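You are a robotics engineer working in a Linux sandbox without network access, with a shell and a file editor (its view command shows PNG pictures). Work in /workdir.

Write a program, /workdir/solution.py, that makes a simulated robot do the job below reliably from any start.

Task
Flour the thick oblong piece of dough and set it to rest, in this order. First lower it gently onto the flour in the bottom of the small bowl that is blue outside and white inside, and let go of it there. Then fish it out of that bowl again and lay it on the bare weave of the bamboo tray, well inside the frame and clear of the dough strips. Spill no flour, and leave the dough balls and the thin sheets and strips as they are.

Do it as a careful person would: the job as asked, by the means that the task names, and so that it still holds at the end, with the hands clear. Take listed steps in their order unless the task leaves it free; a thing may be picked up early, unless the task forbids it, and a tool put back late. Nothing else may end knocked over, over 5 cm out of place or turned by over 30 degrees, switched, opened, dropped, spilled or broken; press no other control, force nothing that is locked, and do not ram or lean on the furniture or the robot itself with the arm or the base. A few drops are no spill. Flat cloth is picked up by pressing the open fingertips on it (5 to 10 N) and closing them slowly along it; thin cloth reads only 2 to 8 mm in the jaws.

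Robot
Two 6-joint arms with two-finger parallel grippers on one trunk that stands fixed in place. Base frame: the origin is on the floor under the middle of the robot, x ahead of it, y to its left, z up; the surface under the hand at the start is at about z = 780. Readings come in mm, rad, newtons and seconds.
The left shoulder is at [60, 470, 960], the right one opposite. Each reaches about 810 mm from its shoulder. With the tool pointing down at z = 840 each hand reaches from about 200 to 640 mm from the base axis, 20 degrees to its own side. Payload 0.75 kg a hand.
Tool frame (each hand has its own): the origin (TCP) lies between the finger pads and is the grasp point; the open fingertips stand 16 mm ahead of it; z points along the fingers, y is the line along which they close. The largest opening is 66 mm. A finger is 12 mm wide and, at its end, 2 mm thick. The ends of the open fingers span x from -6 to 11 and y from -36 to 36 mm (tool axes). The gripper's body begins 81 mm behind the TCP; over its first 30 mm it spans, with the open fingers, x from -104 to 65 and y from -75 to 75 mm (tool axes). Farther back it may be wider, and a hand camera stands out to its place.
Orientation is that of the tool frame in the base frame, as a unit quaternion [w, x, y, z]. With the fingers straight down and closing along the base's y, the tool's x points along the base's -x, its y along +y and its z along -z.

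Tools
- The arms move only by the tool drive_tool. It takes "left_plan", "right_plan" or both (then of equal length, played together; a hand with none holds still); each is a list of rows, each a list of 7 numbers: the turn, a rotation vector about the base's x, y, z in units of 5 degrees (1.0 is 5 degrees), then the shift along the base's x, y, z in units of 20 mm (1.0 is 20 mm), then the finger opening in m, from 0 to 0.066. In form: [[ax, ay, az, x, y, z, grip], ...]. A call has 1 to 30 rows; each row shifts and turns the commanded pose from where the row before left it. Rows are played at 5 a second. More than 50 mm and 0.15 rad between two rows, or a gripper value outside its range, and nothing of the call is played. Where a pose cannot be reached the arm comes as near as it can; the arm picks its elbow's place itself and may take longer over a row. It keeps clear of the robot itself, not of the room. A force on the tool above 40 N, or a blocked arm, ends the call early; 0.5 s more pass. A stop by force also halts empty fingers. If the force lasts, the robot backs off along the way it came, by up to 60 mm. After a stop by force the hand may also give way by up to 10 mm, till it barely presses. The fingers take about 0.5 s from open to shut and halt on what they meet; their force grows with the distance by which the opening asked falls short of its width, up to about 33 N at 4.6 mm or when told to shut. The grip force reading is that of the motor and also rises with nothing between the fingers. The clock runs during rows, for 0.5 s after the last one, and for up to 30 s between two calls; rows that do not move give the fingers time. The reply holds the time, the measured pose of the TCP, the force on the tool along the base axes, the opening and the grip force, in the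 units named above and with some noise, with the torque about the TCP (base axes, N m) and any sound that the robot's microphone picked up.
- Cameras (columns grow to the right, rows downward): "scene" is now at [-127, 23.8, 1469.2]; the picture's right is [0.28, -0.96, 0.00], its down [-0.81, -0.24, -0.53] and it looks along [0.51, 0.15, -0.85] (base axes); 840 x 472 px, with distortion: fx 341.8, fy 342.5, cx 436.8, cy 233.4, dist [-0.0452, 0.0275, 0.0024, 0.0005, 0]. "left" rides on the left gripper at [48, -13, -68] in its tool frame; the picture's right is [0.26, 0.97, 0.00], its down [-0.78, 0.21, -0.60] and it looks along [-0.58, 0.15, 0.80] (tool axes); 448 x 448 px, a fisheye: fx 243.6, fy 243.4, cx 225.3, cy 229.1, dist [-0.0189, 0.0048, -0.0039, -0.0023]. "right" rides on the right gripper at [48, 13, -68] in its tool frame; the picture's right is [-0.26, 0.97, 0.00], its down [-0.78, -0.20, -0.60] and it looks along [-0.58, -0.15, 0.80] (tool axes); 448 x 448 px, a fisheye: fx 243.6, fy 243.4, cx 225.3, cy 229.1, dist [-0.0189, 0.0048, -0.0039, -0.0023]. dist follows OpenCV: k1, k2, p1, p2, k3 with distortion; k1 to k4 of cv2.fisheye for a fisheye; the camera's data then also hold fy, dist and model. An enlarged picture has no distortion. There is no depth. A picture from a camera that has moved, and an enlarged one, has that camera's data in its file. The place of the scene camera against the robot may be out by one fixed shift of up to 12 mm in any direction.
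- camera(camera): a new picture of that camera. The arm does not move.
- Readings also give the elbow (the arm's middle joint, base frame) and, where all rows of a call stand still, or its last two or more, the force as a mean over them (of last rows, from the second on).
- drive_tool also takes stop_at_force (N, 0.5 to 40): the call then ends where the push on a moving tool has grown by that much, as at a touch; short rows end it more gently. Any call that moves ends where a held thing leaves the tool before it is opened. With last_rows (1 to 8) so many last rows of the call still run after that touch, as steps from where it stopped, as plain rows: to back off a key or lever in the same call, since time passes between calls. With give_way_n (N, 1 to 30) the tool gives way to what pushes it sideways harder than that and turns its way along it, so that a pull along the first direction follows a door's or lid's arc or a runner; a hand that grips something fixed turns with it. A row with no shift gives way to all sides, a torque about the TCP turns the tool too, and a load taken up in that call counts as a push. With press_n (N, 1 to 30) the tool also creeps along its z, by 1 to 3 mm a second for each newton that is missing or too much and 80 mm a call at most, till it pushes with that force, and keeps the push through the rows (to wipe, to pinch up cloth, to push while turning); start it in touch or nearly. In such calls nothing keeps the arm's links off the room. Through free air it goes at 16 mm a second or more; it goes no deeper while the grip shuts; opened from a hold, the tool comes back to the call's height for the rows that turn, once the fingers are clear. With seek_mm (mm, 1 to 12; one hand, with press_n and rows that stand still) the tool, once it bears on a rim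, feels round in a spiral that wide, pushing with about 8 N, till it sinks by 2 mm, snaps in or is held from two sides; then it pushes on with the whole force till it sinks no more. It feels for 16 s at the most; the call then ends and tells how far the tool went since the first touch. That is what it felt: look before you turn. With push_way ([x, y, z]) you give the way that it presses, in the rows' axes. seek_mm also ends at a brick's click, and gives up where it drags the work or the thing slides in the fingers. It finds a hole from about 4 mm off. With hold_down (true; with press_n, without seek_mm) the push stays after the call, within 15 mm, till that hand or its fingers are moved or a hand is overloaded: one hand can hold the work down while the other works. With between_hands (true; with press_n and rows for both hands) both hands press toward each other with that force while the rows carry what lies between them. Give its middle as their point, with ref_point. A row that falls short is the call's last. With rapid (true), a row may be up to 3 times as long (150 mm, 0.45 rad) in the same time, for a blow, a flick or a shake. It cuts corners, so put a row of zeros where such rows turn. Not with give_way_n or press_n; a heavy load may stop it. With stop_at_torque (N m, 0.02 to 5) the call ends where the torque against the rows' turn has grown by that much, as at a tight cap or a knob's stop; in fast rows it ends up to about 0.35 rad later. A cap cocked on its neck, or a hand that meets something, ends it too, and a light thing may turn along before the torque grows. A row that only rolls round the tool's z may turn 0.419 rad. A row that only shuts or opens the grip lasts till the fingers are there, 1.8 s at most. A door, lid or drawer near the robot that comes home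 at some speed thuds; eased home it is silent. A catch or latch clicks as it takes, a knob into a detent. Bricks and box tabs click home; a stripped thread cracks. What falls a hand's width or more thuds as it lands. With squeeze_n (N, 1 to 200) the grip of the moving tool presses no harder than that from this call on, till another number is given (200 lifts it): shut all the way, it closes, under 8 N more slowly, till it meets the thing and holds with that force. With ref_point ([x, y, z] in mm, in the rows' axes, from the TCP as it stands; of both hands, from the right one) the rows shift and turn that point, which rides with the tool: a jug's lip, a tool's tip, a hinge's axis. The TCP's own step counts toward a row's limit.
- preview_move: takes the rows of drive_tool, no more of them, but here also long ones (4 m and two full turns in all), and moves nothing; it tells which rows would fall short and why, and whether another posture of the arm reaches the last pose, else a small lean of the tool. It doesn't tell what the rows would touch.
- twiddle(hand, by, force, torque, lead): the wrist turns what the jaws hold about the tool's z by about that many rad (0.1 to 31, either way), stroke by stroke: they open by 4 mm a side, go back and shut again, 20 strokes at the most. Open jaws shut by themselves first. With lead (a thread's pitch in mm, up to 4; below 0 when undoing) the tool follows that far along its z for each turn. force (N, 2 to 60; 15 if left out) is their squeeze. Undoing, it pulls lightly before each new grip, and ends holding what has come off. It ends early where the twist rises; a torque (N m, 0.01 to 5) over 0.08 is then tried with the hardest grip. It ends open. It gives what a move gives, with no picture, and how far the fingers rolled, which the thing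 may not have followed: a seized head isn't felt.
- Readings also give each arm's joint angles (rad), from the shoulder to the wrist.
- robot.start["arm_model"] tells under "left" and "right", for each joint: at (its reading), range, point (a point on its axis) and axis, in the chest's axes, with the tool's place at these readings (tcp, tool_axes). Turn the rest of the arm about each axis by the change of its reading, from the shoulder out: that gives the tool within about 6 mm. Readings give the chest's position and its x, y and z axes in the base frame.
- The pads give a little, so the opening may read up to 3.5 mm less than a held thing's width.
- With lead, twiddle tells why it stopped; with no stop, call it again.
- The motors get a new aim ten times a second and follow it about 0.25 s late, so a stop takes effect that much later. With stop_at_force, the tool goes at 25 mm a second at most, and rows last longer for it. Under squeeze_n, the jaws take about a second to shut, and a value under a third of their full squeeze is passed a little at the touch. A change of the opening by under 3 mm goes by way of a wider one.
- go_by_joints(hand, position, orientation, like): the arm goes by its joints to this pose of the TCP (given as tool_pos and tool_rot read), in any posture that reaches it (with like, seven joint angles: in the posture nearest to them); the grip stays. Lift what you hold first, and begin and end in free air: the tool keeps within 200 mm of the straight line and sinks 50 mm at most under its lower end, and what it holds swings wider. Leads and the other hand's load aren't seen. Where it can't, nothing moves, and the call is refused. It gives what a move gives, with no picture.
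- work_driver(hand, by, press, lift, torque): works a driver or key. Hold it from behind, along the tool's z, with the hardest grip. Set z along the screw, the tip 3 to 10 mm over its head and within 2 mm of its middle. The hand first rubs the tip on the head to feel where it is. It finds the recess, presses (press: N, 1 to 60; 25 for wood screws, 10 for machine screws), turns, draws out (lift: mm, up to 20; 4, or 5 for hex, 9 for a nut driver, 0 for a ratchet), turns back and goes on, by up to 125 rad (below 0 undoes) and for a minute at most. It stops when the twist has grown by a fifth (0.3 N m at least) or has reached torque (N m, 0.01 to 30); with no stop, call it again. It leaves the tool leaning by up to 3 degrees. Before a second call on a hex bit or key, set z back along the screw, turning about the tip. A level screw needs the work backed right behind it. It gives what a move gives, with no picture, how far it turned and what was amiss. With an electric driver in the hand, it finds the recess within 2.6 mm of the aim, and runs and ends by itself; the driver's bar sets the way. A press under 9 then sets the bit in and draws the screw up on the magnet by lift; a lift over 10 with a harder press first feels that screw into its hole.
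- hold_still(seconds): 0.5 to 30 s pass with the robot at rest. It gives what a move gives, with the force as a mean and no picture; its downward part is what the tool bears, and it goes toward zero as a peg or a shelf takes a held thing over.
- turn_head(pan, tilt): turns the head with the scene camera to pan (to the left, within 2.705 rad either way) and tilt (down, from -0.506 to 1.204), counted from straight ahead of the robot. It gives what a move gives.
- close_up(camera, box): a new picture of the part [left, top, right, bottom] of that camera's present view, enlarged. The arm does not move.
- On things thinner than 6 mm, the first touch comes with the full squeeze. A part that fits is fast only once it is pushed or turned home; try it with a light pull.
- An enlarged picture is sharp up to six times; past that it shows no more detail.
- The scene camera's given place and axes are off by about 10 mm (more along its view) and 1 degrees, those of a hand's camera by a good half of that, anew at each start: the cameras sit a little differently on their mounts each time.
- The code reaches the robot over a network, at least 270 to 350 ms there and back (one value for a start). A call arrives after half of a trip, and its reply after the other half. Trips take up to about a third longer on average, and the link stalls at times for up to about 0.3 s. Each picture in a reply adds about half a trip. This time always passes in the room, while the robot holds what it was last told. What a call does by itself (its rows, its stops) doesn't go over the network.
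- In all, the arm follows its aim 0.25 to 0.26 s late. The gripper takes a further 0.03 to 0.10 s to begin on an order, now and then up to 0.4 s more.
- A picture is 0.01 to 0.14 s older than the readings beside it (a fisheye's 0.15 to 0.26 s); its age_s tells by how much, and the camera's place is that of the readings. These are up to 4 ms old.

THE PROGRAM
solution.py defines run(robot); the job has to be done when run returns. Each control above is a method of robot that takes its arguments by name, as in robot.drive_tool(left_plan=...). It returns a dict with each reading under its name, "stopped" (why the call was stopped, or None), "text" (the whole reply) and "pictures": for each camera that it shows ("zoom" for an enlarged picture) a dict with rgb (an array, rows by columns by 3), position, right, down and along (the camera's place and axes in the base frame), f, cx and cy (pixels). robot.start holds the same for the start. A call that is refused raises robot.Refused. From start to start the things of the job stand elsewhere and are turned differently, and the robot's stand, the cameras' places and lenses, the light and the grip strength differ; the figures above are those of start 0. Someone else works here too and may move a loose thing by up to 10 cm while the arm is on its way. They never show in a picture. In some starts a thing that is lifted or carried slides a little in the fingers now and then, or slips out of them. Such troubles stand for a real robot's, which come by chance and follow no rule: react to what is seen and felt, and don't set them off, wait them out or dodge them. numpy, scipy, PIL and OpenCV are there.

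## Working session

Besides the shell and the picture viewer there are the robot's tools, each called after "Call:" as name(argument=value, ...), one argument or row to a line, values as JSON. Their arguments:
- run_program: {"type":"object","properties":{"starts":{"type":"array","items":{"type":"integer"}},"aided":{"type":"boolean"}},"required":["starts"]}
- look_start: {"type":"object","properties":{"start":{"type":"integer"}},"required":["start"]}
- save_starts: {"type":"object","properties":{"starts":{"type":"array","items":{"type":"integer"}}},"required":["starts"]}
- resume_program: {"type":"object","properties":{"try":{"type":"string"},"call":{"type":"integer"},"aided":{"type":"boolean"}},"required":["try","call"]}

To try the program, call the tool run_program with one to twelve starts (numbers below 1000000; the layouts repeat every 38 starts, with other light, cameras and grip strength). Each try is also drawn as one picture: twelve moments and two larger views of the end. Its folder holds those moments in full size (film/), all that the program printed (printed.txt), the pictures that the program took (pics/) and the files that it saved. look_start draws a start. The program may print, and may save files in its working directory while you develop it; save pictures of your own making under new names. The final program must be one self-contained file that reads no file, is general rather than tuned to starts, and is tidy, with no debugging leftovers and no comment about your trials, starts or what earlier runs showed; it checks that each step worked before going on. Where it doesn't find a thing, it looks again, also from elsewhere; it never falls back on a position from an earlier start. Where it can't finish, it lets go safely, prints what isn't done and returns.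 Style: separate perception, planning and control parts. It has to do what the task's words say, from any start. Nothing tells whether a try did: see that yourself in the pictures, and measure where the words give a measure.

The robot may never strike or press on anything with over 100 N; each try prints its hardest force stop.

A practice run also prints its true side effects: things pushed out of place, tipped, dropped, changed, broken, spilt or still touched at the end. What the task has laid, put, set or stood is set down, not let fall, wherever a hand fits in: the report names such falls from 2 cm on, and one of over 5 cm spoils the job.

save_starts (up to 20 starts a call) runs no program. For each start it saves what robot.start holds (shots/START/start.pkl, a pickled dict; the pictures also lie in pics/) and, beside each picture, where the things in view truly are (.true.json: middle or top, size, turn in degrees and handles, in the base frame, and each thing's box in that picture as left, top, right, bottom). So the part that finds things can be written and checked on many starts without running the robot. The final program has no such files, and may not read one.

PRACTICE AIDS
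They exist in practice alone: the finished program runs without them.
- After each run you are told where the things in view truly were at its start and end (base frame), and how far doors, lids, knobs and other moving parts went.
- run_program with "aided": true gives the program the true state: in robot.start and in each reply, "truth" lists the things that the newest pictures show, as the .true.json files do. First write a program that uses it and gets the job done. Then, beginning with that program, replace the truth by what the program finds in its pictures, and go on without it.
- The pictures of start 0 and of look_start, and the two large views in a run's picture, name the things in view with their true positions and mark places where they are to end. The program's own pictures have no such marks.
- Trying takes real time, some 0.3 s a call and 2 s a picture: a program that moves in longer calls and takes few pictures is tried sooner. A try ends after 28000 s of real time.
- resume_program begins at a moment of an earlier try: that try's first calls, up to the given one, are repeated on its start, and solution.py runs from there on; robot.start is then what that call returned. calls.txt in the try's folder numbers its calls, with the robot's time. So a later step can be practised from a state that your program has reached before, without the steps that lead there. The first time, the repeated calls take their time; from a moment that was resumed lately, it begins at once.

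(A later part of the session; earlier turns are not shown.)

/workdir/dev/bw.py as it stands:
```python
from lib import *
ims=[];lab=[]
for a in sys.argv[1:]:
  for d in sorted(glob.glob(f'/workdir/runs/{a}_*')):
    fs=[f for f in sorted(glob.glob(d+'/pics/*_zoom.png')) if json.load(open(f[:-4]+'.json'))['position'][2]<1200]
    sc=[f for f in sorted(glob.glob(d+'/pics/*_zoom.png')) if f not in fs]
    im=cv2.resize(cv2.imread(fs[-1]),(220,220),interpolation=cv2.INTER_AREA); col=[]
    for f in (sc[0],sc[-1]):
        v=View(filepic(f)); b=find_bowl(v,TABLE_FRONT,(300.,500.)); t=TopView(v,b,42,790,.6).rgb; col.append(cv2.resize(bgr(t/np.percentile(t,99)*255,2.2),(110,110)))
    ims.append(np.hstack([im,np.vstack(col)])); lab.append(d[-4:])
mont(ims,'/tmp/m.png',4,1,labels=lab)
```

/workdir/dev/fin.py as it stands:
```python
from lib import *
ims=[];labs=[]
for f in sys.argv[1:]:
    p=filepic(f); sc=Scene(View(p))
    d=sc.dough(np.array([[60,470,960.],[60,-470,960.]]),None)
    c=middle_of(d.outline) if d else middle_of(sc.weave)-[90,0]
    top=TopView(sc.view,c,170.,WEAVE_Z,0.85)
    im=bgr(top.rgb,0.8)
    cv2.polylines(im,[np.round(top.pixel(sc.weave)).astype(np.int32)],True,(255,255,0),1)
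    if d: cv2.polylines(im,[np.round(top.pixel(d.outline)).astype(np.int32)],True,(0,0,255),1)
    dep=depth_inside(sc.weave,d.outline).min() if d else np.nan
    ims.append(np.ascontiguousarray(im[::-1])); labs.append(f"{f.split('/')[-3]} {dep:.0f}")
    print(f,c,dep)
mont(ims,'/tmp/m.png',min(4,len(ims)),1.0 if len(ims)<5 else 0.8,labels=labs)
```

Call:
run_program(
  starts=[1149,1153,1154,1155,1156,1157,1158,1159,1160,1161,1162,1163],
)

```text
start 1149: the program ran to its end; ended at 200 s after 112 calls; force stops 0; side effects: none; picture: runs/175_start1149/film.png
truly, at the start (base frame, mm): flattened dough piece middle [427.0, -265.0, 784.0]; cereal bowl middle [322.0, 58.0, 814.0], turned -89.0 degrees; bamboo tray middle [730.0, 373.0, 796.0], turned -90.0 degrees; dough lump middle [616.0, 24.0, 827.0]; floury dough bowl middle [608.0, 8.0, 827.0], turned -90.0 degrees
truly, at the end (base frame, mm): flattened dough piece middle [664.0, 418.0, 797.0]; cereal bowl middle [322.0, 58.0, 814.0], turned -89.0 degrees; bamboo tray middle [730.0, 373.0, 796.0], turned -90.0 degrees; pasta machine crank middle [503.0, -545.0, 871.0], turned to -0.0 degrees (shut 0.0, open 360.0); plain roller middle [566.0, -598.0, 880.0], turned to -0.0 degrees (shut 0.0, open 360.0); left wide noodle roller middle [563.0, -649.0, 887.0], turned to 0.0 degrees (shut 0.0, open 360.0); right wide noodle roller middle [562.0, -666.0, 887.0], turned to 0.0 degrees (shut 0.0, open 360.0); left fine noodle roller middle [561.0, -685.0, 887.0], turned to 0.0 degrees (shut 0.0, open 360.0); right fine noodle roller middle [560.0, -702.0, 887.0], turned to 0.0 degrees (shut 0.0, open 360.0); thickness dial middle [668.0, -586.0, 880.0], turned to 45.0 degrees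 (shut 0.0, open 270.0); purple spatula middle [522.0, -346.0, 784.0], turned -151.0 degrees
truly, parts that move: pasta machine crank turns from 0 (shut) to 360 (open) degrees: -0 at the start, -0 to -0 on the way, -0 at the end; plain roller turns from 0 (shut) to 360 (open) degrees: -0 at the start, -0 to -0 on the way, -0 at the end; right wide noodle roller turns from 0 (shut) to 360 (open) degrees: 0 at the start, 0 to 0 on the way, 0 at the end; right fine noodle roller turns from 0 (shut) to 360 (open) degrees: 0 at the start, 0 to 0 on the way, 0 at the end; thickness dial turns from 0 (shut) to 270 (open) degrees: 45 at the start, 45 to 45 on the way, 45 at the end; left wide noodle roller turns from 0 (shut) to 360 (open) degrees: 0 at the start, 0 to 0 on the way, 0 at the end; left fine noodle roller turns from 0 (shut) to 360 (open) degrees: 0 at the start, 0 to 0 on the way, 0 at the end
Done: the floured dough rests on the tray's bare weave.

start 1153: the program ran to its end; ended at 230 s after 125 calls; force stops 0; side effects: none; picture: runs/175_start1153/film.png
truly, at the start (base frame, mm): flattened dough piece middle [477.0, -265.0, 784.0]; cereal bowl middle [412.0, -47.0, 814.0], turned 131.0 degrees; bamboo tray middle [780.0, 373.0, 796.0], turned -90.0 degrees; dough lump middle [666.0, 24.0, 827.0]; floury dough bowl middle [658.0, 8.0, 827.0], turned -90.0 degrees
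truly, at the end (base frame, mm): flattened dough piece middle [687.0, 474.0, 797.0]; cereal bowl middle [412.0, -47.0, 814.0], turned 131.0 degrees; bamboo tray middle [780.0, 373.0, 796.0], turned -90.0 degrees; pasta machine crank middle [553.0, -545.0, 871.0], turned to -0.0 degrees (shut 0.0, open 360.0); plain roller middle [616.0, -598.0, 880.0], turned to -0.0 degrees (shut 0.0, open 360.0); left wide noodle roller middle [613.0, -649.0, 887.0], turned to 0.0 degrees (shut 0.0, open 360.0); right wide noodle roller middle [612.0, -666.0, 887.0], turned to 0.0 degrees (shut 0.0, open 360.0); left fine noodle roller middle [611.0, -685.0, 887.0], turned to 0.0 degrees (shut 0.0, open 360.0); right fine noodle roller middle [610.0, -702.0, 887.0], turned to 0.0 degrees (shut 0.0, open 360.0)
truly, parts that move: pasta machine crank turns from 0 (shut) to 360 (open) degrees: -0 at the start, -0 to -0 on the way, -0 at the end; plain roller turns from 0 (shut) to 360 (open) degrees: -0 at the start, -0 to -0 on the way, -0 at the end; right wide noodle roller turns from 0 (shut) to 360 (open) degrees: 0 at the start, 0 to 0 on the way, 0 at the end; right fine noodle roller turns from 0 (shut) to 360 (open) degrees: 0 at the start, 0 to 0 on the way, 0 at the end; thickness dial turns from 0 (shut) to 270 (open) degrees: 45 at the start, 45 to 45 on the way, 45 at the end; kitchen scale tare button slides from 0 (shut) to 2 (open) mm: -0 at the start, -0 to -0 on the way, -0 at the end; left wide noodle roller turns from 0 (shut) to 360 (open) degrees: 0 at the start, 0 to 0 on the way, 0 at the end; left fine noodle roller turns from 0 (shut) to 360 (open) degrees: 0 at the start, 0 to 0 on the way, 0 at the end
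Done: the floured dough rests on the tray's bare weave.

start 1154: the program ran to its end; ended at 276 s after 150 calls; force stops 0; side effects: none; picture: runs/175_start1154/film.png
truly, at the start (base frame, mm): flattened dough piece middle [427.0, -265.0, 784.0]; cereal bowl middle [361.0, -108.0, 814.0], turned 54.0 degrees; bamboo tray middle [730.0, 373.0, 796.0], turned -90.0 degrees; floury dough bowl middle [608.0, 8.0, 827.0], turned -90.0 degrees; dough lump middle [616.0, 24.0, 827.0]
truly, at the end (base frame, mm): flattened dough piece middle [659.0, 422.0, 797.0]; cereal bowl middle [361.0, -108.0, 814.0], turned 54.0 degrees; bamboo tray middle [730.0, 373.0, 796.0], turned -90.0 degrees; pasta machine crank middle [503.0, -545.0, 871.0], turned to -0.0 degrees (shut 0.0, open 360.0); plain roller middle [566.0, -598.0, 880.0], turned to -0.0 degrees (shut 0.0, open 360.0); left wide noodle roller middle [563.0, -649.0, 887.0], turned to 0.0 degrees (shut 0.0, open 360.0); right wide noodle roller middle [562.0, -666.0, 887.0], turned to 0.0 degrees (shut 0.0, open 360.0); left fine noodle roller middle [561.0, -685.0, 887.0], turned to 0.0 degrees (shut 0.0, open 360.0); right fine noodle roller middle [560.0, -702.0, 887.0], turned to 0.0 degrees (shut 0.0, open 360.0); thickness dial middle [668.0, -586.0, 880.0], turned to 45.0 degrees (shut 0.0, open 270.0); purple spatula middle [522.0, -346.0, 784.0], turned -151.0 degrees
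truly, parts that move: pasta machine crank turns from 0 (shut) to 360 (open) degrees: -0 at the start, -0 to -0 on the way, -0 at the end; plain roller turns from 0 (shut) to 360 (open) degrees: -0 at the start, -0 to -0 on the way, -0 at the end; left wide noodle roller turns from 0 (shut) to 360 (open) degrees: 0 at the start, 0 to 0 on the way, 0 at the end; right wide noodle roller turns from 0 (shut) to 360 (open) degrees: 0 at the start, 0 to 0 on the way, 0 at the end; left fine noodle roller turns from 0 (shut) to 360 (open) degrees: 0 at the start, 0 to 0 on the way, 0 at the end; right fine noodle roller turns from 0 (shut) to 360 (open) degrees: 0 at the start, 0 to 0 on the way, 0 at the end; thickness dial turns from 0 (shut) to 270 (open) degrees: 45 at the start, 45 to 45 on the way, 45 at the end; kitchen scale tare button slides from 0 (shut) to 2 (open) mm: -0 at the start, -0 to -0 on the way, -0 at the end
Done: the floured dough rests on the tray's bare weave.

start 1155: the program ran to its end; ended at 204 s after 110 calls; force stops 0; side effects: none; picture: runs/175_start1155/film.png
truly, at the start (base frame, mm): flattened dough piece middle [477.0, -215.0, 784.0]; cereal bowl middle [392.0, -64.0, 814.0], turned 149.0 degrees; bamboo tray middle [783.0, 412.0, 796.0], turned -89.0 degrees; floury dough bowl middle [658.0, 58.0, 827.0], turned -90.0 degrees; dough lump middle [666.0, 74.0, 827.0]
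truly, at the end (base frame, mm): flattened dough piece middle [681.0, 484.0, 799.0]; cereal bowl middle [392.0, -64.0, 814.0], turned 149.0 degrees; bamboo tray middle [783.0, 412.0, 796.0], turned -89.0 degrees; pasta machine crank middle [553.0, -495.0, 871.0], turned to -0.0 degrees (shut 0.0, open 360.0); left wide noodle roller middle [613.0, -599.0, 887.0], turned to 0.0 degrees (shut 0.0, open 360.0); right wide noodle roller middle [612.0, -616.0, 887.0], turned to 0.0 degrees (shut 0.0, open 360.0); plain roller middle [616.0, -548.0, 880.0], turned to -0.0 degrees (shut 0.0, open 360.0); left fine noodle roller middle [611.0, -635.0, 887.0], turned to 0.0 degrees (shut 0.0, open 360.0); right fine noodle roller middle [610.0, -652.0, 887.0], turned to 0.0 degrees (shut 0.0, open 360.0)
truly, parts that move: pasta machine crank turns from 0 (shut) to 360 (open) degrees: -0 at the start, -0 to -0 on the way, -0 at the end; right wide noodle roller turns from 0 (shut) to 360 (open) degrees: 0 at the start, 0 to 0 on the way, 0 at the end; plain roller turns from 0 (shut) to 360 (open) degrees: -0 at the start, -0 to -0 on the way, -0 at the end; left wide noodle roller turns from 0 (shut) to 360 (open) degrees: 0 at the start, 0 to 0 on the way, 0 at the end; right fine noodle roller turns from 0 (shut) to 360 (open) degrees: 0 at the start, 0 to 0 on the way, 0 at the end; thickness dial turns from 0 (shut) to 270 (open) degrees: 45 at the start, 45 to 45 on the way, 45 at the end; kitchen scale tare button slides from 0 (shut) to 2 (open) mm: -0 at the start, -0 to -0 on the way, -0 at the end; left fine noodle roller turns from 0 (shut) to 360 (open) degrees: 0 at the start, 0 to 0 on the way, 0 at the end
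Done: the floured dough rests on the tray's bare weave.

start 1156: the program ran to its end; ended at 206 s after 116 calls; force stops 0; side effects: none; picture: runs/175_start1156/film.png
truly, at the start (base frame, mm): flattened dough piece middle [427.0, -215.0, 784.0]; cereal bowl middle [323.0, -62.0, 814.0], turned 36.0 degrees; bamboo tray middle [730.0, 423.0, 796.0], turned -90.0 degrees; purple spatula middle [522.0, -296.0, 784.0], turned -151.0 degrees; floury dough bowl middle [608.0, 58.0, 827.0], turned -90.0 degrees; dough lump middle [616.0, 74.0, 827.0]; pasta machine crank middle [503.0, -495.0, 871.0], turned to -0.0 degrees (shut 0.0, open 360.0)
truly, at the end (base frame, mm): flattened dough piece middle [669.0, 463.0, 797.0]; cereal bowl middle [323.0, -62.0, 814.0], turned 37.0 degrees; bamboo tray middle [730.0, 422.0, 796.0], turned -90.0 degrees; pasta machine crank middle [503.0, -495.0, 871.0], turned to -0.0 degrees (shut 0.0, open 360.0); left wide noodle roller middle [563.0, -599.0, 887.0], turned to 0.0 degrees (shut 0.0, open 360.0); right wide noodle roller middle [562.0, -616.0, 887.0], turned to 0.0 degrees (shut 0.0, open 360.0); plain roller middle [566.0, -548.0, 880.0], turned to -0.0 degrees (shut 0.0, open 360.0); left fine noodle roller middle [561.0, -635.0, 887.0], turned to 0.0 degrees (shut 0.0, open 360.0); right fine noodle roller middle [560.0, -652.0, 887.0], turned to 0.0 degrees (shut 0.0, open 360.0); thickness dial middle [668.0, -536.0, 880.0], turned to 45.0 degrees (shut 0.0, open 270.0)
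truly, parts that move: pasta machine crank turns from 0 (shut) to 360 (open) degrees: -0 at the start, -0 to -0 on the way, -0 at the end; left wide noodle roller turns from 0 (shut) to 360 (open) degrees: 0 at the start, 0 to 0 on the way, 0 at the end; right wide noodle roller turns from 0 (shut) to 360 (open) degrees: 0 at the start, 0 to 0 on the way, 0 at the end; plain roller turns from 0 (shut) to 360 (open) degrees: -0 at the start, -0 to -0 on the way, -0 at the end; right fine noodle roller turns from 0 (shut) to 360 (open) degrees: 0 at the start, 0 to 0 on the way, 0 at the end; thickness dial turns from 0 (shut) to 270 (open) degrees: 45 at the start, 45 to 45 on the way, 45 at the end; left fine noodle roller turns from 0 (shut) to 360 (open) degrees: 0 at the start, 0 to 0 on the way, 0 at the end
Done: the floured dough rests on the tray's bare weave.

start 1157: the program ran to its end; ended at 218 s after 121 calls; force stops 0; side effects: none; picture: runs/175_start1157/film.png
truly, at the start (base frame, mm): flattened dough piece middle [477.0, -215.0, 784.0]; cereal bowl middle [345.0, 71.0, 814.0], turned 139.0 degrees; bamboo tray middle [780.0, 422.0, 796.0], turned -90.0 degrees; dough lump middle [666.0, 74.0, 827.0]; floury dough bowl middle [658.0, 58.0, 827.0], turned -90.0 degrees
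truly, at the end (base frame, mm): flattened dough piece middle [684.0, 465.0, 796.0]; cereal bowl middle [345.0, 71.0, 814.0], turned 139.0 degrees; bamboo tray middle [780.0, 422.0, 796.0], turned -90.0 degrees; pasta machine crank middle [553.0, -495.0, 871.0], turned to -0.0 degrees (shut 0.0, open 360.0); left wide noodle roller middle [613.0, -600.0, 887.0], turned to 0.0 degrees (shut 0.0, open 360.0); right wide noodle roller middle [612.0, -617.0, 887.0], turned to 0.0 degrees (shut 0.0, open 360.0); plain roller middle [616.0, -548.0, 880.0], turned to -0.0 degrees (shut 0.0, open 360.0); left fine noodle roller middle [611.0, -635.0, 887.0], turned to 0.0 degrees (shut 0.0, open 360.0); right fine noodle roller middle [610.0, -652.0, 887.0], turned to 0.0 degrees (shut 0.0, open 360.0)
truly, parts that move: pasta machine crank turns from 0 (shut) to 360 (open) degrees: -0 at the start, -0 to -0 on the way, -0 at the end; right wide noodle roller turns from 0 (shut) to 360 (open) degrees: 0 at the start, 0 to 0 on the way, 0 at the end; plain roller turns from 0 (shut) to 360 (open) degrees: -0 at the start, -0 to -0 on the way, -0 at the end; right fine noodle roller turns from 0 (shut) to 360 (open) degrees: 0 at the start, 0 to 0 on the way, 0 at the end; left wide noodle roller turns from 0 (shut) to 360 (open) degrees: 0 at the start, 0 to 0 on the way, 0 at the end; thickness dial turns from 0 (shut) to 270 (open) degrees: 45 at the start, 45 to 45 on the way, 45 at the end; left fine noodle roller turns from 0 (shut) to 360 (open) degrees: 0 at the start, 0 to 0 on the way, 0 at the end
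Done: the floured dough rests on the tray's bare weave.

start 1158: the program ran to its end; ended at 213 s after 111 calls; force stops 0; side effects: none; picture: runs/175_start1158/film.png
truly, at the start (base frame, mm): flattened dough piece middle [427.0, -215.0, 784.0]; cereal bowl middle [284.0, 14.0, 814.0], turned -42.0 degrees; bamboo tray middle [730.0, 422.0, 796.0], turned -90.0 degrees; dough lump middle [616.0, 74.0, 827.0]; floury dough bowl middle [608.0, 58.0, 827.0], turned -90.0 degrees
truly, at the end (base frame, mm): flattened dough piece middle [659.0, 462.0, 796.0]; cereal bowl middle [284.0, 14.0, 814.0], turned -42.0 degrees; bamboo tray middle [730.0, 422.0, 796.0], turned -90.0 degrees; pasta machine crank middle [503.0, -495.0, 871.0], turned to -0.0 degrees (shut 0.0, open 360.0); left wide noodle roller middle [563.0, -600.0, 887.0], turned to 0.0 degrees (shut 0.0, open 360.0); right wide noodle roller middle [562.0, -617.0, 887.0], turned to 0.0 degrees (shut 0.0, open 360.0); plain roller middle [566.0, -548.0, 880.0], turned to -0.0 degrees (shut 0.0, open 360.0); left fine noodle roller middle [561.0, -635.0, 887.0], turned to 0.0 degrees (shut 0.0, open 360.0); right fine noodle roller middle [560.0, -652.0, 887.0], turned to 0.0 degrees (shut 0.0, open 360.0); thickness dial middle [668.0, -536.0, 880.0], turned to 45.0 degrees (shut 0.0, open 270.0)
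truly, parts that move: pasta machine crank turns from 0 (shut) to 360 (open) degrees: -0 at the start, -0 to -0 on the way, -0 at the end; plain roller turns from 0 (shut) to 360 (open) degrees: -0 at the start, -0 to -0 on the way, -0 at the end; thickness dial turns from 0 (shut) to 270 (open) degrees: 45 at the start, 45 to 45 on the way, 45 at the end; left wide noodle roller turns from 0 (shut) to 360 (open) degrees: 0 at the start, 0 to 0 on the way, 0 at the end; right wide noodle roller turns from 0 (shut) to 360 (open) degrees: 0 at the start, 0 to 0 on the way, 0 at the end; right fine noodle roller turns from 0 (shut) to 360 (open) degrees: 0 at the start, 0 to 0 on the way, 0 at the end; left fine noodle roller turns from 0 (shut) to 360 (open) degrees: 0 at the start, 0 to 0 on the way, 0 at the end
Done: the floured dough rests on the tray's bare weave.

start 1159: the program ran to its end; ended at 263 s after 153 calls; force stops 0; side effects: none; picture: runs/175_start1159/film.png
truly, at the start (base frame, mm): flattened dough piece middle [477.0, -265.0, 784.0]; cereal bowl middle [436.0, -109.0, 814.0], turned -1.0 degrees; bamboo tray middle [780.0, 373.0, 796.0], turned -90.0 degrees; purple spatula middle [572.0, -346.0, 784.0], turned -151.0 degrees; floury dough bowl middle [658.0, 8.0, 827.0], turned -90.0 degrees; dough lump middle [666.0, 24.0, 827.0]
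truly, at the end (base frame, mm): flattened dough piece middle [685.0, 444.0, 797.0]; cereal bowl middle [436.0, -109.0, 814.0], turned -1.0 degrees; bamboo tray middle [780.0, 372.0, 796.0], turned -90.0 degrees; pasta machine crank middle [553.0, -545.0, 871.0], turned to -0.0 degrees (shut 0.0, open 360.0); plain roller middle [616.0, -598.0, 880.0], turned to -0.0 degrees (shut 0.0, open 360.0); left wide noodle roller middle [613.0, -649.0, 887.0], turned to 0.0 degrees (shut 0.0, open 360.0); right wide noodle roller middle [612.0, -666.0, 887.0], turned to 0.0 degrees (shut 0.0, open 360.0); left fine noodle roller middle [611.0, -685.0, 887.0], turned to 0.0 degrees (shut 0.0, open 360.0); right fine noodle roller middle [610.0, -702.0, 887.0], turned to 0.0 degrees (shut 0.0, open 360.0)
truly, parts that move: pasta machine crank turns from 0 (shut) to 360 (open) degrees: -0 at the start, -0 to -0 on the way, -0 at the end; plain roller turns from 0 (shut) to 360 (open) degrees: -0 at the start, -0 to -0 on the way, -0 at the end; right wide noodle roller turns from 0 (shut) to 360 (open) degrees: 0 at the start, 0 to 0 on the way, 0 at the end; right fine noodle roller turns from 0 (shut) to 360 (open) degrees: 0 at the start, 0 to 0 on the way, 0 at the end; thickness dial turns from 0 (shut) to 270 (open) degrees: 45 at the start, 45 to 45 on the way, 45 at the end; kitchen scale tare button slides from 0 (shut) to 2 (open) mm: -0 at the start, -0 to -0 on the way, -0 at the end; left wide noodle roller turns from 0 (shut) to 360 (open) degrees: 0 at the start, 0 to 0 on the way, 0 at the end; left fine noodle roller turns from 0 (shut) to 360 (open) degrees: 0 at the start, 0 to 0 on the way, 0 at the end
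Done: the floured dough rests on the tray's bare weave.

start 1160: the program ran to its end; ended at 224 s after 120 calls; force stops 0; side effects: none; picture: runs/175_start1160/film.png
truly, at the start (base frame, mm): flattened dough piece middle [427.0, -215.0, 784.0]; cereal bowl middle [301.0, 7.0, 814.0], turned -88.0 degrees; bamboo tray middle [745.0, 433.0, 796.0], turned 95.0 degrees; dough lump middle [616.0, 74.0, 827.0]; floury dough bowl middle [608.0, 58.0, 827.0], turned -90.0 degrees; rested dough strip middle [610.0, 448.0, 791.0], its own corners [[690.0, 439.0, 790.0], [688.0, 466.0, 791.0], [530.0, 456.0, 791.0], [532.0, 430.0, 791.0]], 100% lying open
truly, at the end (base frame, mm): flattened dough piece middle [649.0, 351.0, 797.0]; cereal bowl middle [301.0, 7.0, 814.0], turned -88.0 degrees; bamboo tray middle [745.0, 433.0, 796.0], turned 95.0 degrees; pasta machine crank middle [503.0, -495.0, 871.0], turned to -0.0 degrees (shut 0.0, open 360.0); left wide noodle roller middle [563.0, -600.0, 887.0], turned to 0.0 degrees (shut 0.0, open 360.0); right wide noodle roller middle [562.0, -617.0, 887.0], turned to 0.0 degrees (shut 0.0, open 360.0); plain roller middle [566.0, -548.0, 880.0], turned to -0.0 degrees (shut 0.0, open 360.0); left fine noodle roller middle [561.0, -635.0, 887.0], turned to 0.0 degrees (shut 0.0, open 360.0); right fine noodle roller middle [560.0, -652.0, 887.0], turned to 0.0 degrees (shut 0.0, open 360.0); rested dough strip middle [599.0, 524.0, 791.0], its own corners [[675.0, 516.0, 790.0], [672.0, 542.0, 790.0], [524.0, 530.0, 790.0], [527.0, 505.0, 790.0]], 100% lying open; thickness dial middle [668.0, -536.0, 880.0], turned to 45.0 degrees (shut 0.0, open 270.0); rested dough strip middle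 [607.0, 562.0, 791.0], its own corners [[691.0, 551.0, 791.0], [689.0, 580.0, 791.0], [524.0, 573.0, 790.0], [525.0, 544.0, 791.0]], 100% lying open; rested dough strip middle [618.0, 487.0, 791.0], its own corners [[707.0, 480.0, 790.0], [704.0, 511.0, 791.0], [528.0, 493.0, 791.0], [532.0, 462.0, 791.0]], 100% lying open; rested dough strip middle [610.0, 448.0, 791.0], its own corners [[690.0, 439.0, 790.0], [688.0, 466.0, 791.0], [530.0, 456.0, 791.0], [532.0, 430.0, 791.0]], 100% lying open
truly, parts that move: pasta machine crank turns from 0 (shut) to 360 (open) degrees: -0 at the start, -0 to -0 on the way, -0 at the end; left wide noodle roller turns from 0 (shut) to 360 (open) degrees: 0 at the start, 0 to 0 on the way, 0 at the end; right wide noodle roller turns from 0 (shut) to 360 (open) degrees: 0 at the start, 0 to 0 on the way, 0 at the end; plain roller turns from 0 (shut) to 360 (open) degrees: -0 at the start, -0 to -0 on the way, -0 at the end; thickness dial turns from 0 (shut) to 270 (open) degrees: 45 at the start, 45 to 45 on the way, 45 at the end; left fine noodle roller turns from 0 (shut) to 360 (open) degrees: 0 at the start, 0 to 0 on the way, 0 at the end; right fine noodle roller turns from 0 (shut) to 360 (open) degrees: 0 at the start, 0 to 0 on the way, 0 at the end
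Done: the floured dough rests on the tray's bare weave.

start 1161: the program ran to its end; ended at 207 s after 113 calls; force stops 0; side effects: none; picture: runs/175_start1161/film.png
truly, at the start (base frame, mm): flattened dough piece middle [427.0, -215.0, 784.0]; cereal bowl middle [285.0, -27.0, 814.0], turned -70.0 degrees; bamboo tray middle [700.0, 452.0, 796.0], turned 92.0 degrees; dough lump middle [616.0, 74.0, 827.0]; floury dough bowl middle [608.0, 58.0, 827.0], turned -90.0 degrees; rested dough strip middle [566.0, 474.0, 791.0], its own corners [[645.0, 461.0, 790.0], [644.0, 488.0, 791.0], [487.0, 486.0, 791.0], [487.0, 459.0, 791.0]], 100% lying open; rested dough strip middle [575.0, 512.0, 791.0], its own corners [[665.0, 501.0, 790.0], [663.0, 531.0, 791.0], [486.0, 522.0, 791.0], [488.0, 492.0, 791.0]], 100% lying open; rested dough strip middle [559.0, 550.0, 791.0], its own corners [[634.0, 538.0, 790.0], [633.0, 564.0, 790.0], [484.0, 560.0, 790.0], [485.0, 534.0, 790.0]], 100% lying open; rested dough strip middle [569.0, 588.0, 791.0], its own corners [[652.0, 573.0, 791.0], [651.0, 602.0, 791.0], [486.0, 602.0, 790.0], [486.0, 573.0, 791.0]], 100% lying open
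truly, at the end (base frame, mm): flattened dough piece middle [600.0, 376.0, 798.0]; cereal bowl middle [285.0, -27.0, 814.0], turned -70.0 degrees; bamboo tray middle [700.0, 452.0, 796.0], turned 92.0 degrees; pasta machine crank middle [503.0, -495.0, 871.0], turned to -0.0 degrees (shut 0.0, open 360.0); left wide noodle roller middle [563.0, -600.0, 887.0], turned to 0.0 degrees (shut 0.0, open 360.0); right wide noodle roller middle [562.0, -617.0, 887.0], turned to 0.0 degrees (shut 0.0, open 360.0); plain roller middle [566.0, -548.0, 880.0], turned to -0.0 degrees (shut 0.0, open 360.0); left fine noodle roller middle [561.0, -635.0, 887.0], turned to 0.0 degrees (shut 0.0, open 360.0); right fine noodle roller middle [560.0, -652.0, 887.0], turned to 0.0 degrees (shut 0.0, open 360.0); rested dough strip middle [559.0, 550.0, 791.0], its own corners [[634.0, 538.0, 790.0], [633.0, 564.0, 790.0], [484.0, 560.0, 790.0], [485.0, 534.0, 790.0]], 100% lying open; rested dough strip middle [569.0, 588.0, 791.0], its own corners [[652.0, 573.0, 791.0], [651.0, 602.0, 791.0], [486.0, 602.0, 790.0], [486.0, 573.0, 791.0]], 100% lying open; rested dough strip middle [575.0, 512.0, 791.0], its own corners [[665.0, 501.0, 790.0], [663.0, 531.0, 791.0], [486.0, 522.0, 791.0], [488.0, 492.0, 791.0]], 100% lying open; rested dough strip middle [566.0, 474.0, 791.0], its own corners [[645.0, 461.0, 790.0], [644.0, 488.0, 791.0], [487.0, 486.0, 791.0], [487.0, 459.0, 791.0]], 100% lying open; thickness dial middle [668.0, -536.0, 880.0], turned to 45.0 degrees (shut 0.0, open 270.0)
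truly, parts that move: pasta machine crank turns from 0 (shut) to 360 (open) degrees: -0 at the start, -0 to -0 on the way, -0 at the end; left wide noodle roller turns from 0 (shut) to 360 (open) degrees: 0 at the start, 0 to 0 on the way, 0 at the end; right wide noodle roller turns from 0 (shut) to 360 (open) degrees: 0 at the start, 0 to 0 on the way, 0 at the end; plain roller turns from 0 (shut) to 360 (open) degrees: -0 at the start, -0 to -0 on the way, -0 at the end; left fine noodle roller turns from 0 (shut) to 360 (open) degrees: 0 at the start, 0 to 0 on the way, 0 at the end; right fine noodle roller turns from 0 (shut) to 360 (open) degrees: 0 at the start, 0 to 0 on the way, 0 at the end; thickness dial turns from 0 (shut) to 270 (open) degrees: 45 at the start, 45 to 45 on the way, 45 at the end
Done: the floured dough rests on the tray's bare weave.

start 1162: the program ran to its end; ended at 199 s after 109 calls; force stops 0; side effects: none; picture: runs/175_start1162/film.png
truly, at the start (base frame, mm): flattened dough piece middle [427.0, -215.0, 784.0]; cereal bowl middle [277.0, 59.0, 814.0], turned 2.0 degrees; bamboo tray middle [731.0, 456.0, 796.0], turned 86.0 degrees; floury dough bowl middle [608.0, 58.0, 827.0], turned -90.0 degrees; dough lump middle [616.0, 74.0, 827.0]; purple spatula middle [522.0, -296.0, 784.0], turned -151.0 degrees
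truly, at the end (base frame, mm): flattened dough piece middle [628.0, 387.0, 796.0]; cereal bowl middle [277.0, 59.0, 814.0], turned 2.0 degrees; bamboo tray middle [731.0, 456.0, 796.0], turned 86.0 degrees; pasta machine crank middle [503.0, -495.0, 871.0], turned to -0.0 degrees (shut 0.0, open 360.0); left wide noodle roller middle [563.0, -600.0, 887.0], turned to 0.0 degrees (shut 0.0, open 360.0); right wide noodle roller middle [562.0, -617.0, 887.0], turned to 0.0 degrees (shut 0.0, open 360.0); plain roller middle [566.0, -548.0, 880.0], turned to -0.0 degrees (shut 0.0, open 360.0); left fine noodle roller middle [561.0, -635.0, 887.0], turned to 0.0 degrees (shut 0.0, open 360.0); right fine noodle roller middle [560.0, -652.0, 887.0], turned to 0.0 degrees (shut 0.0, open 360.0); rested dough strip middle [601.0, 567.0, 791.0], its own corners [[674.0, 549.0, 790.0], [676.0, 575.0, 790.0], [527.0, 585.0, 790.0], [526.0, 559.0, 790.0]], 100% lying open; thickness dial middle [668.0, -536.0, 880.0], turned to 45.0 degrees (shut 0.0, open 270.0); rested dough strip middle [600.0, 491.0, 791.0], its own corners [[677.0, 470.0, 790.0], [679.0, 497.0, 791.0], [522.0, 511.0, 791.0], [520.0, 484.0, 791.0]], 100% lying open; rested dough strip middle [613.0, 528.0, 791.0], its own corners [[701.0, 508.0, 790.0], [702.0, 539.0, 791.0], [525.0, 548.0, 791.0], [524.0, 517.0, 791.0]], 100% lying open; rested dough strip middle [614.0, 605.0, 791.0], its own corners [[695.0, 581.0, 791.0], [698.0, 610.0, 791.0], [533.0, 627.0, 790.0], [530.0, 598.0, 791.0]], 100% lying open
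truly, parts that move: pasta machine crank turns from 0 (shut) to 360 (open) degrees: -0 at the start, -0 to -0 on the way, -0 at the end; left wide noodle roller turns from 0 (shut) to 360 (open) degrees: 0 at the start, 0 to 0 on the way, 0 at the end; right wide noodle roller turns from 0 (shut) to 360 (open) degrees: 0 at the start, 0 to 0 on the way, 0 at the end; plain roller turns from 0 (shut) to 360 (open) degrees: -0 at the start, -0 to -0 on the way, -0 at the end; left fine noodle roller turns from 0 (shut) to 360 (open) degrees: 0 at the start, 0 to 0 on the way, 0 at the end; right fine noodle roller turns from 0 (shut) to 360 (open) degrees: 0 at the start, 0 to 0 on the way, 0 at the end; thickness dial turns from 0 (shut) to 270 (open) degrees: 45 at the start, 45 to 45 on the way, 45 at the end
Done: the floured dough rests on the tray's bare weave.

start 1163: the program ran to its end; ended at 206 s after 114 calls; force stops 0; side effects: none; picture: runs/175_start1163/film.png
truly, at the start (base frame, mm): flattened dough piece middle [427.0, -215.0, 784.0]; cereal bowl middle [310.0, -8.0, 814.0], turned -112.0 degrees; bamboo tray middle [719.0, 419.0, 796.0], turned -87.0 degrees; dough lump middle [616.0, 74.0, 827.0]; floury dough bowl middle [608.0, 58.0, 827.0], turned -90.0 degrees
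truly, at the end (base frame, mm): flattened dough piece middle [655.0, 452.0, 796.0]; cereal bowl middle [310.0, -8.0, 814.0], turned -112.0 degrees; bamboo tray middle [719.0, 419.0, 796.0], turned -87.0 degrees; pasta machine crank middle [503.0, -495.0, 871.0], turned to -0.0 degrees (shut 0.0, open 360.0); left wide noodle roller middle [563.0, -599.0, 887.0], turned to 0.0 degrees (shut 0.0, open 360.0); right wide noodle roller middle [562.0, -616.0, 887.0], turned to 0.0 degrees (shut 0.0, open 360.0); plain roller middle [566.0, -548.0, 880.0], turned to -0.0 degrees (shut 0.0, open 360.0); left fine noodle roller middle [561.0, -635.0, 887.0], turned to 0.0 degrees (shut 0.0, open 360.0); right fine noodle roller middle [560.0, -652.0, 887.0], turned to 0.0 degrees (shut 0.0, open 360.0); thickness dial middle [668.0, -536.0, 880.0], turned to 45.0 degrees (shut 0.0, open 270.0)
truly, parts that move: pasta machine crank turns from 0 (shut) to 360 (open) degrees: -0 at the start, -0 to -0 on the way, -0 at the end; right wide noodle roller turns from 0 (shut) to 360 (open) degrees: 0 at the start, 0 to 0 on the way, 0 at the end; plain roller turns from 0 (shut) to 360 (open) degrees: -0 at the start, -0 to -0 on the way, -0 at the end; right fine noodle roller turns from 0 (shut) to 360 (open) degrees: 0 at the start, 0 to 0 on the way, 0 at the end; thickness dial turns from 0 (shut) to 270 (open) degrees: 45 at the start, 45 to 45 on the way, 45 at the end; left fine noodle roller turns from 0 (shut) to 360 (open) degrees: 0 at the start, 0 to 0 on the way, 0 at the end; left wide noodle roller turns from 0 (shut) to 360 (open) degrees: 0 at the start, 0 to 0 on the way, 0 at the end
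Done: the floured dough rests on the tray's bare weave.
```

```bash
cd /workdir/dev; python fin.py $(for d in ../runs/175_*; do ls $d/pics/*_zoom.png | tail -1; done) | awk '{printf "%s %d; ", substr($1,18,4), $NF}'; cp /tmp/m.png /tmp/m1.png; python bw.py 175
```

```text
1149 77; 1153 46; 1154 79; 1155 53; 1156 75; 1157 64; 1158 75; 1159 61; 1160 48; 1161 44; 1162 55; 1163 71; 
```

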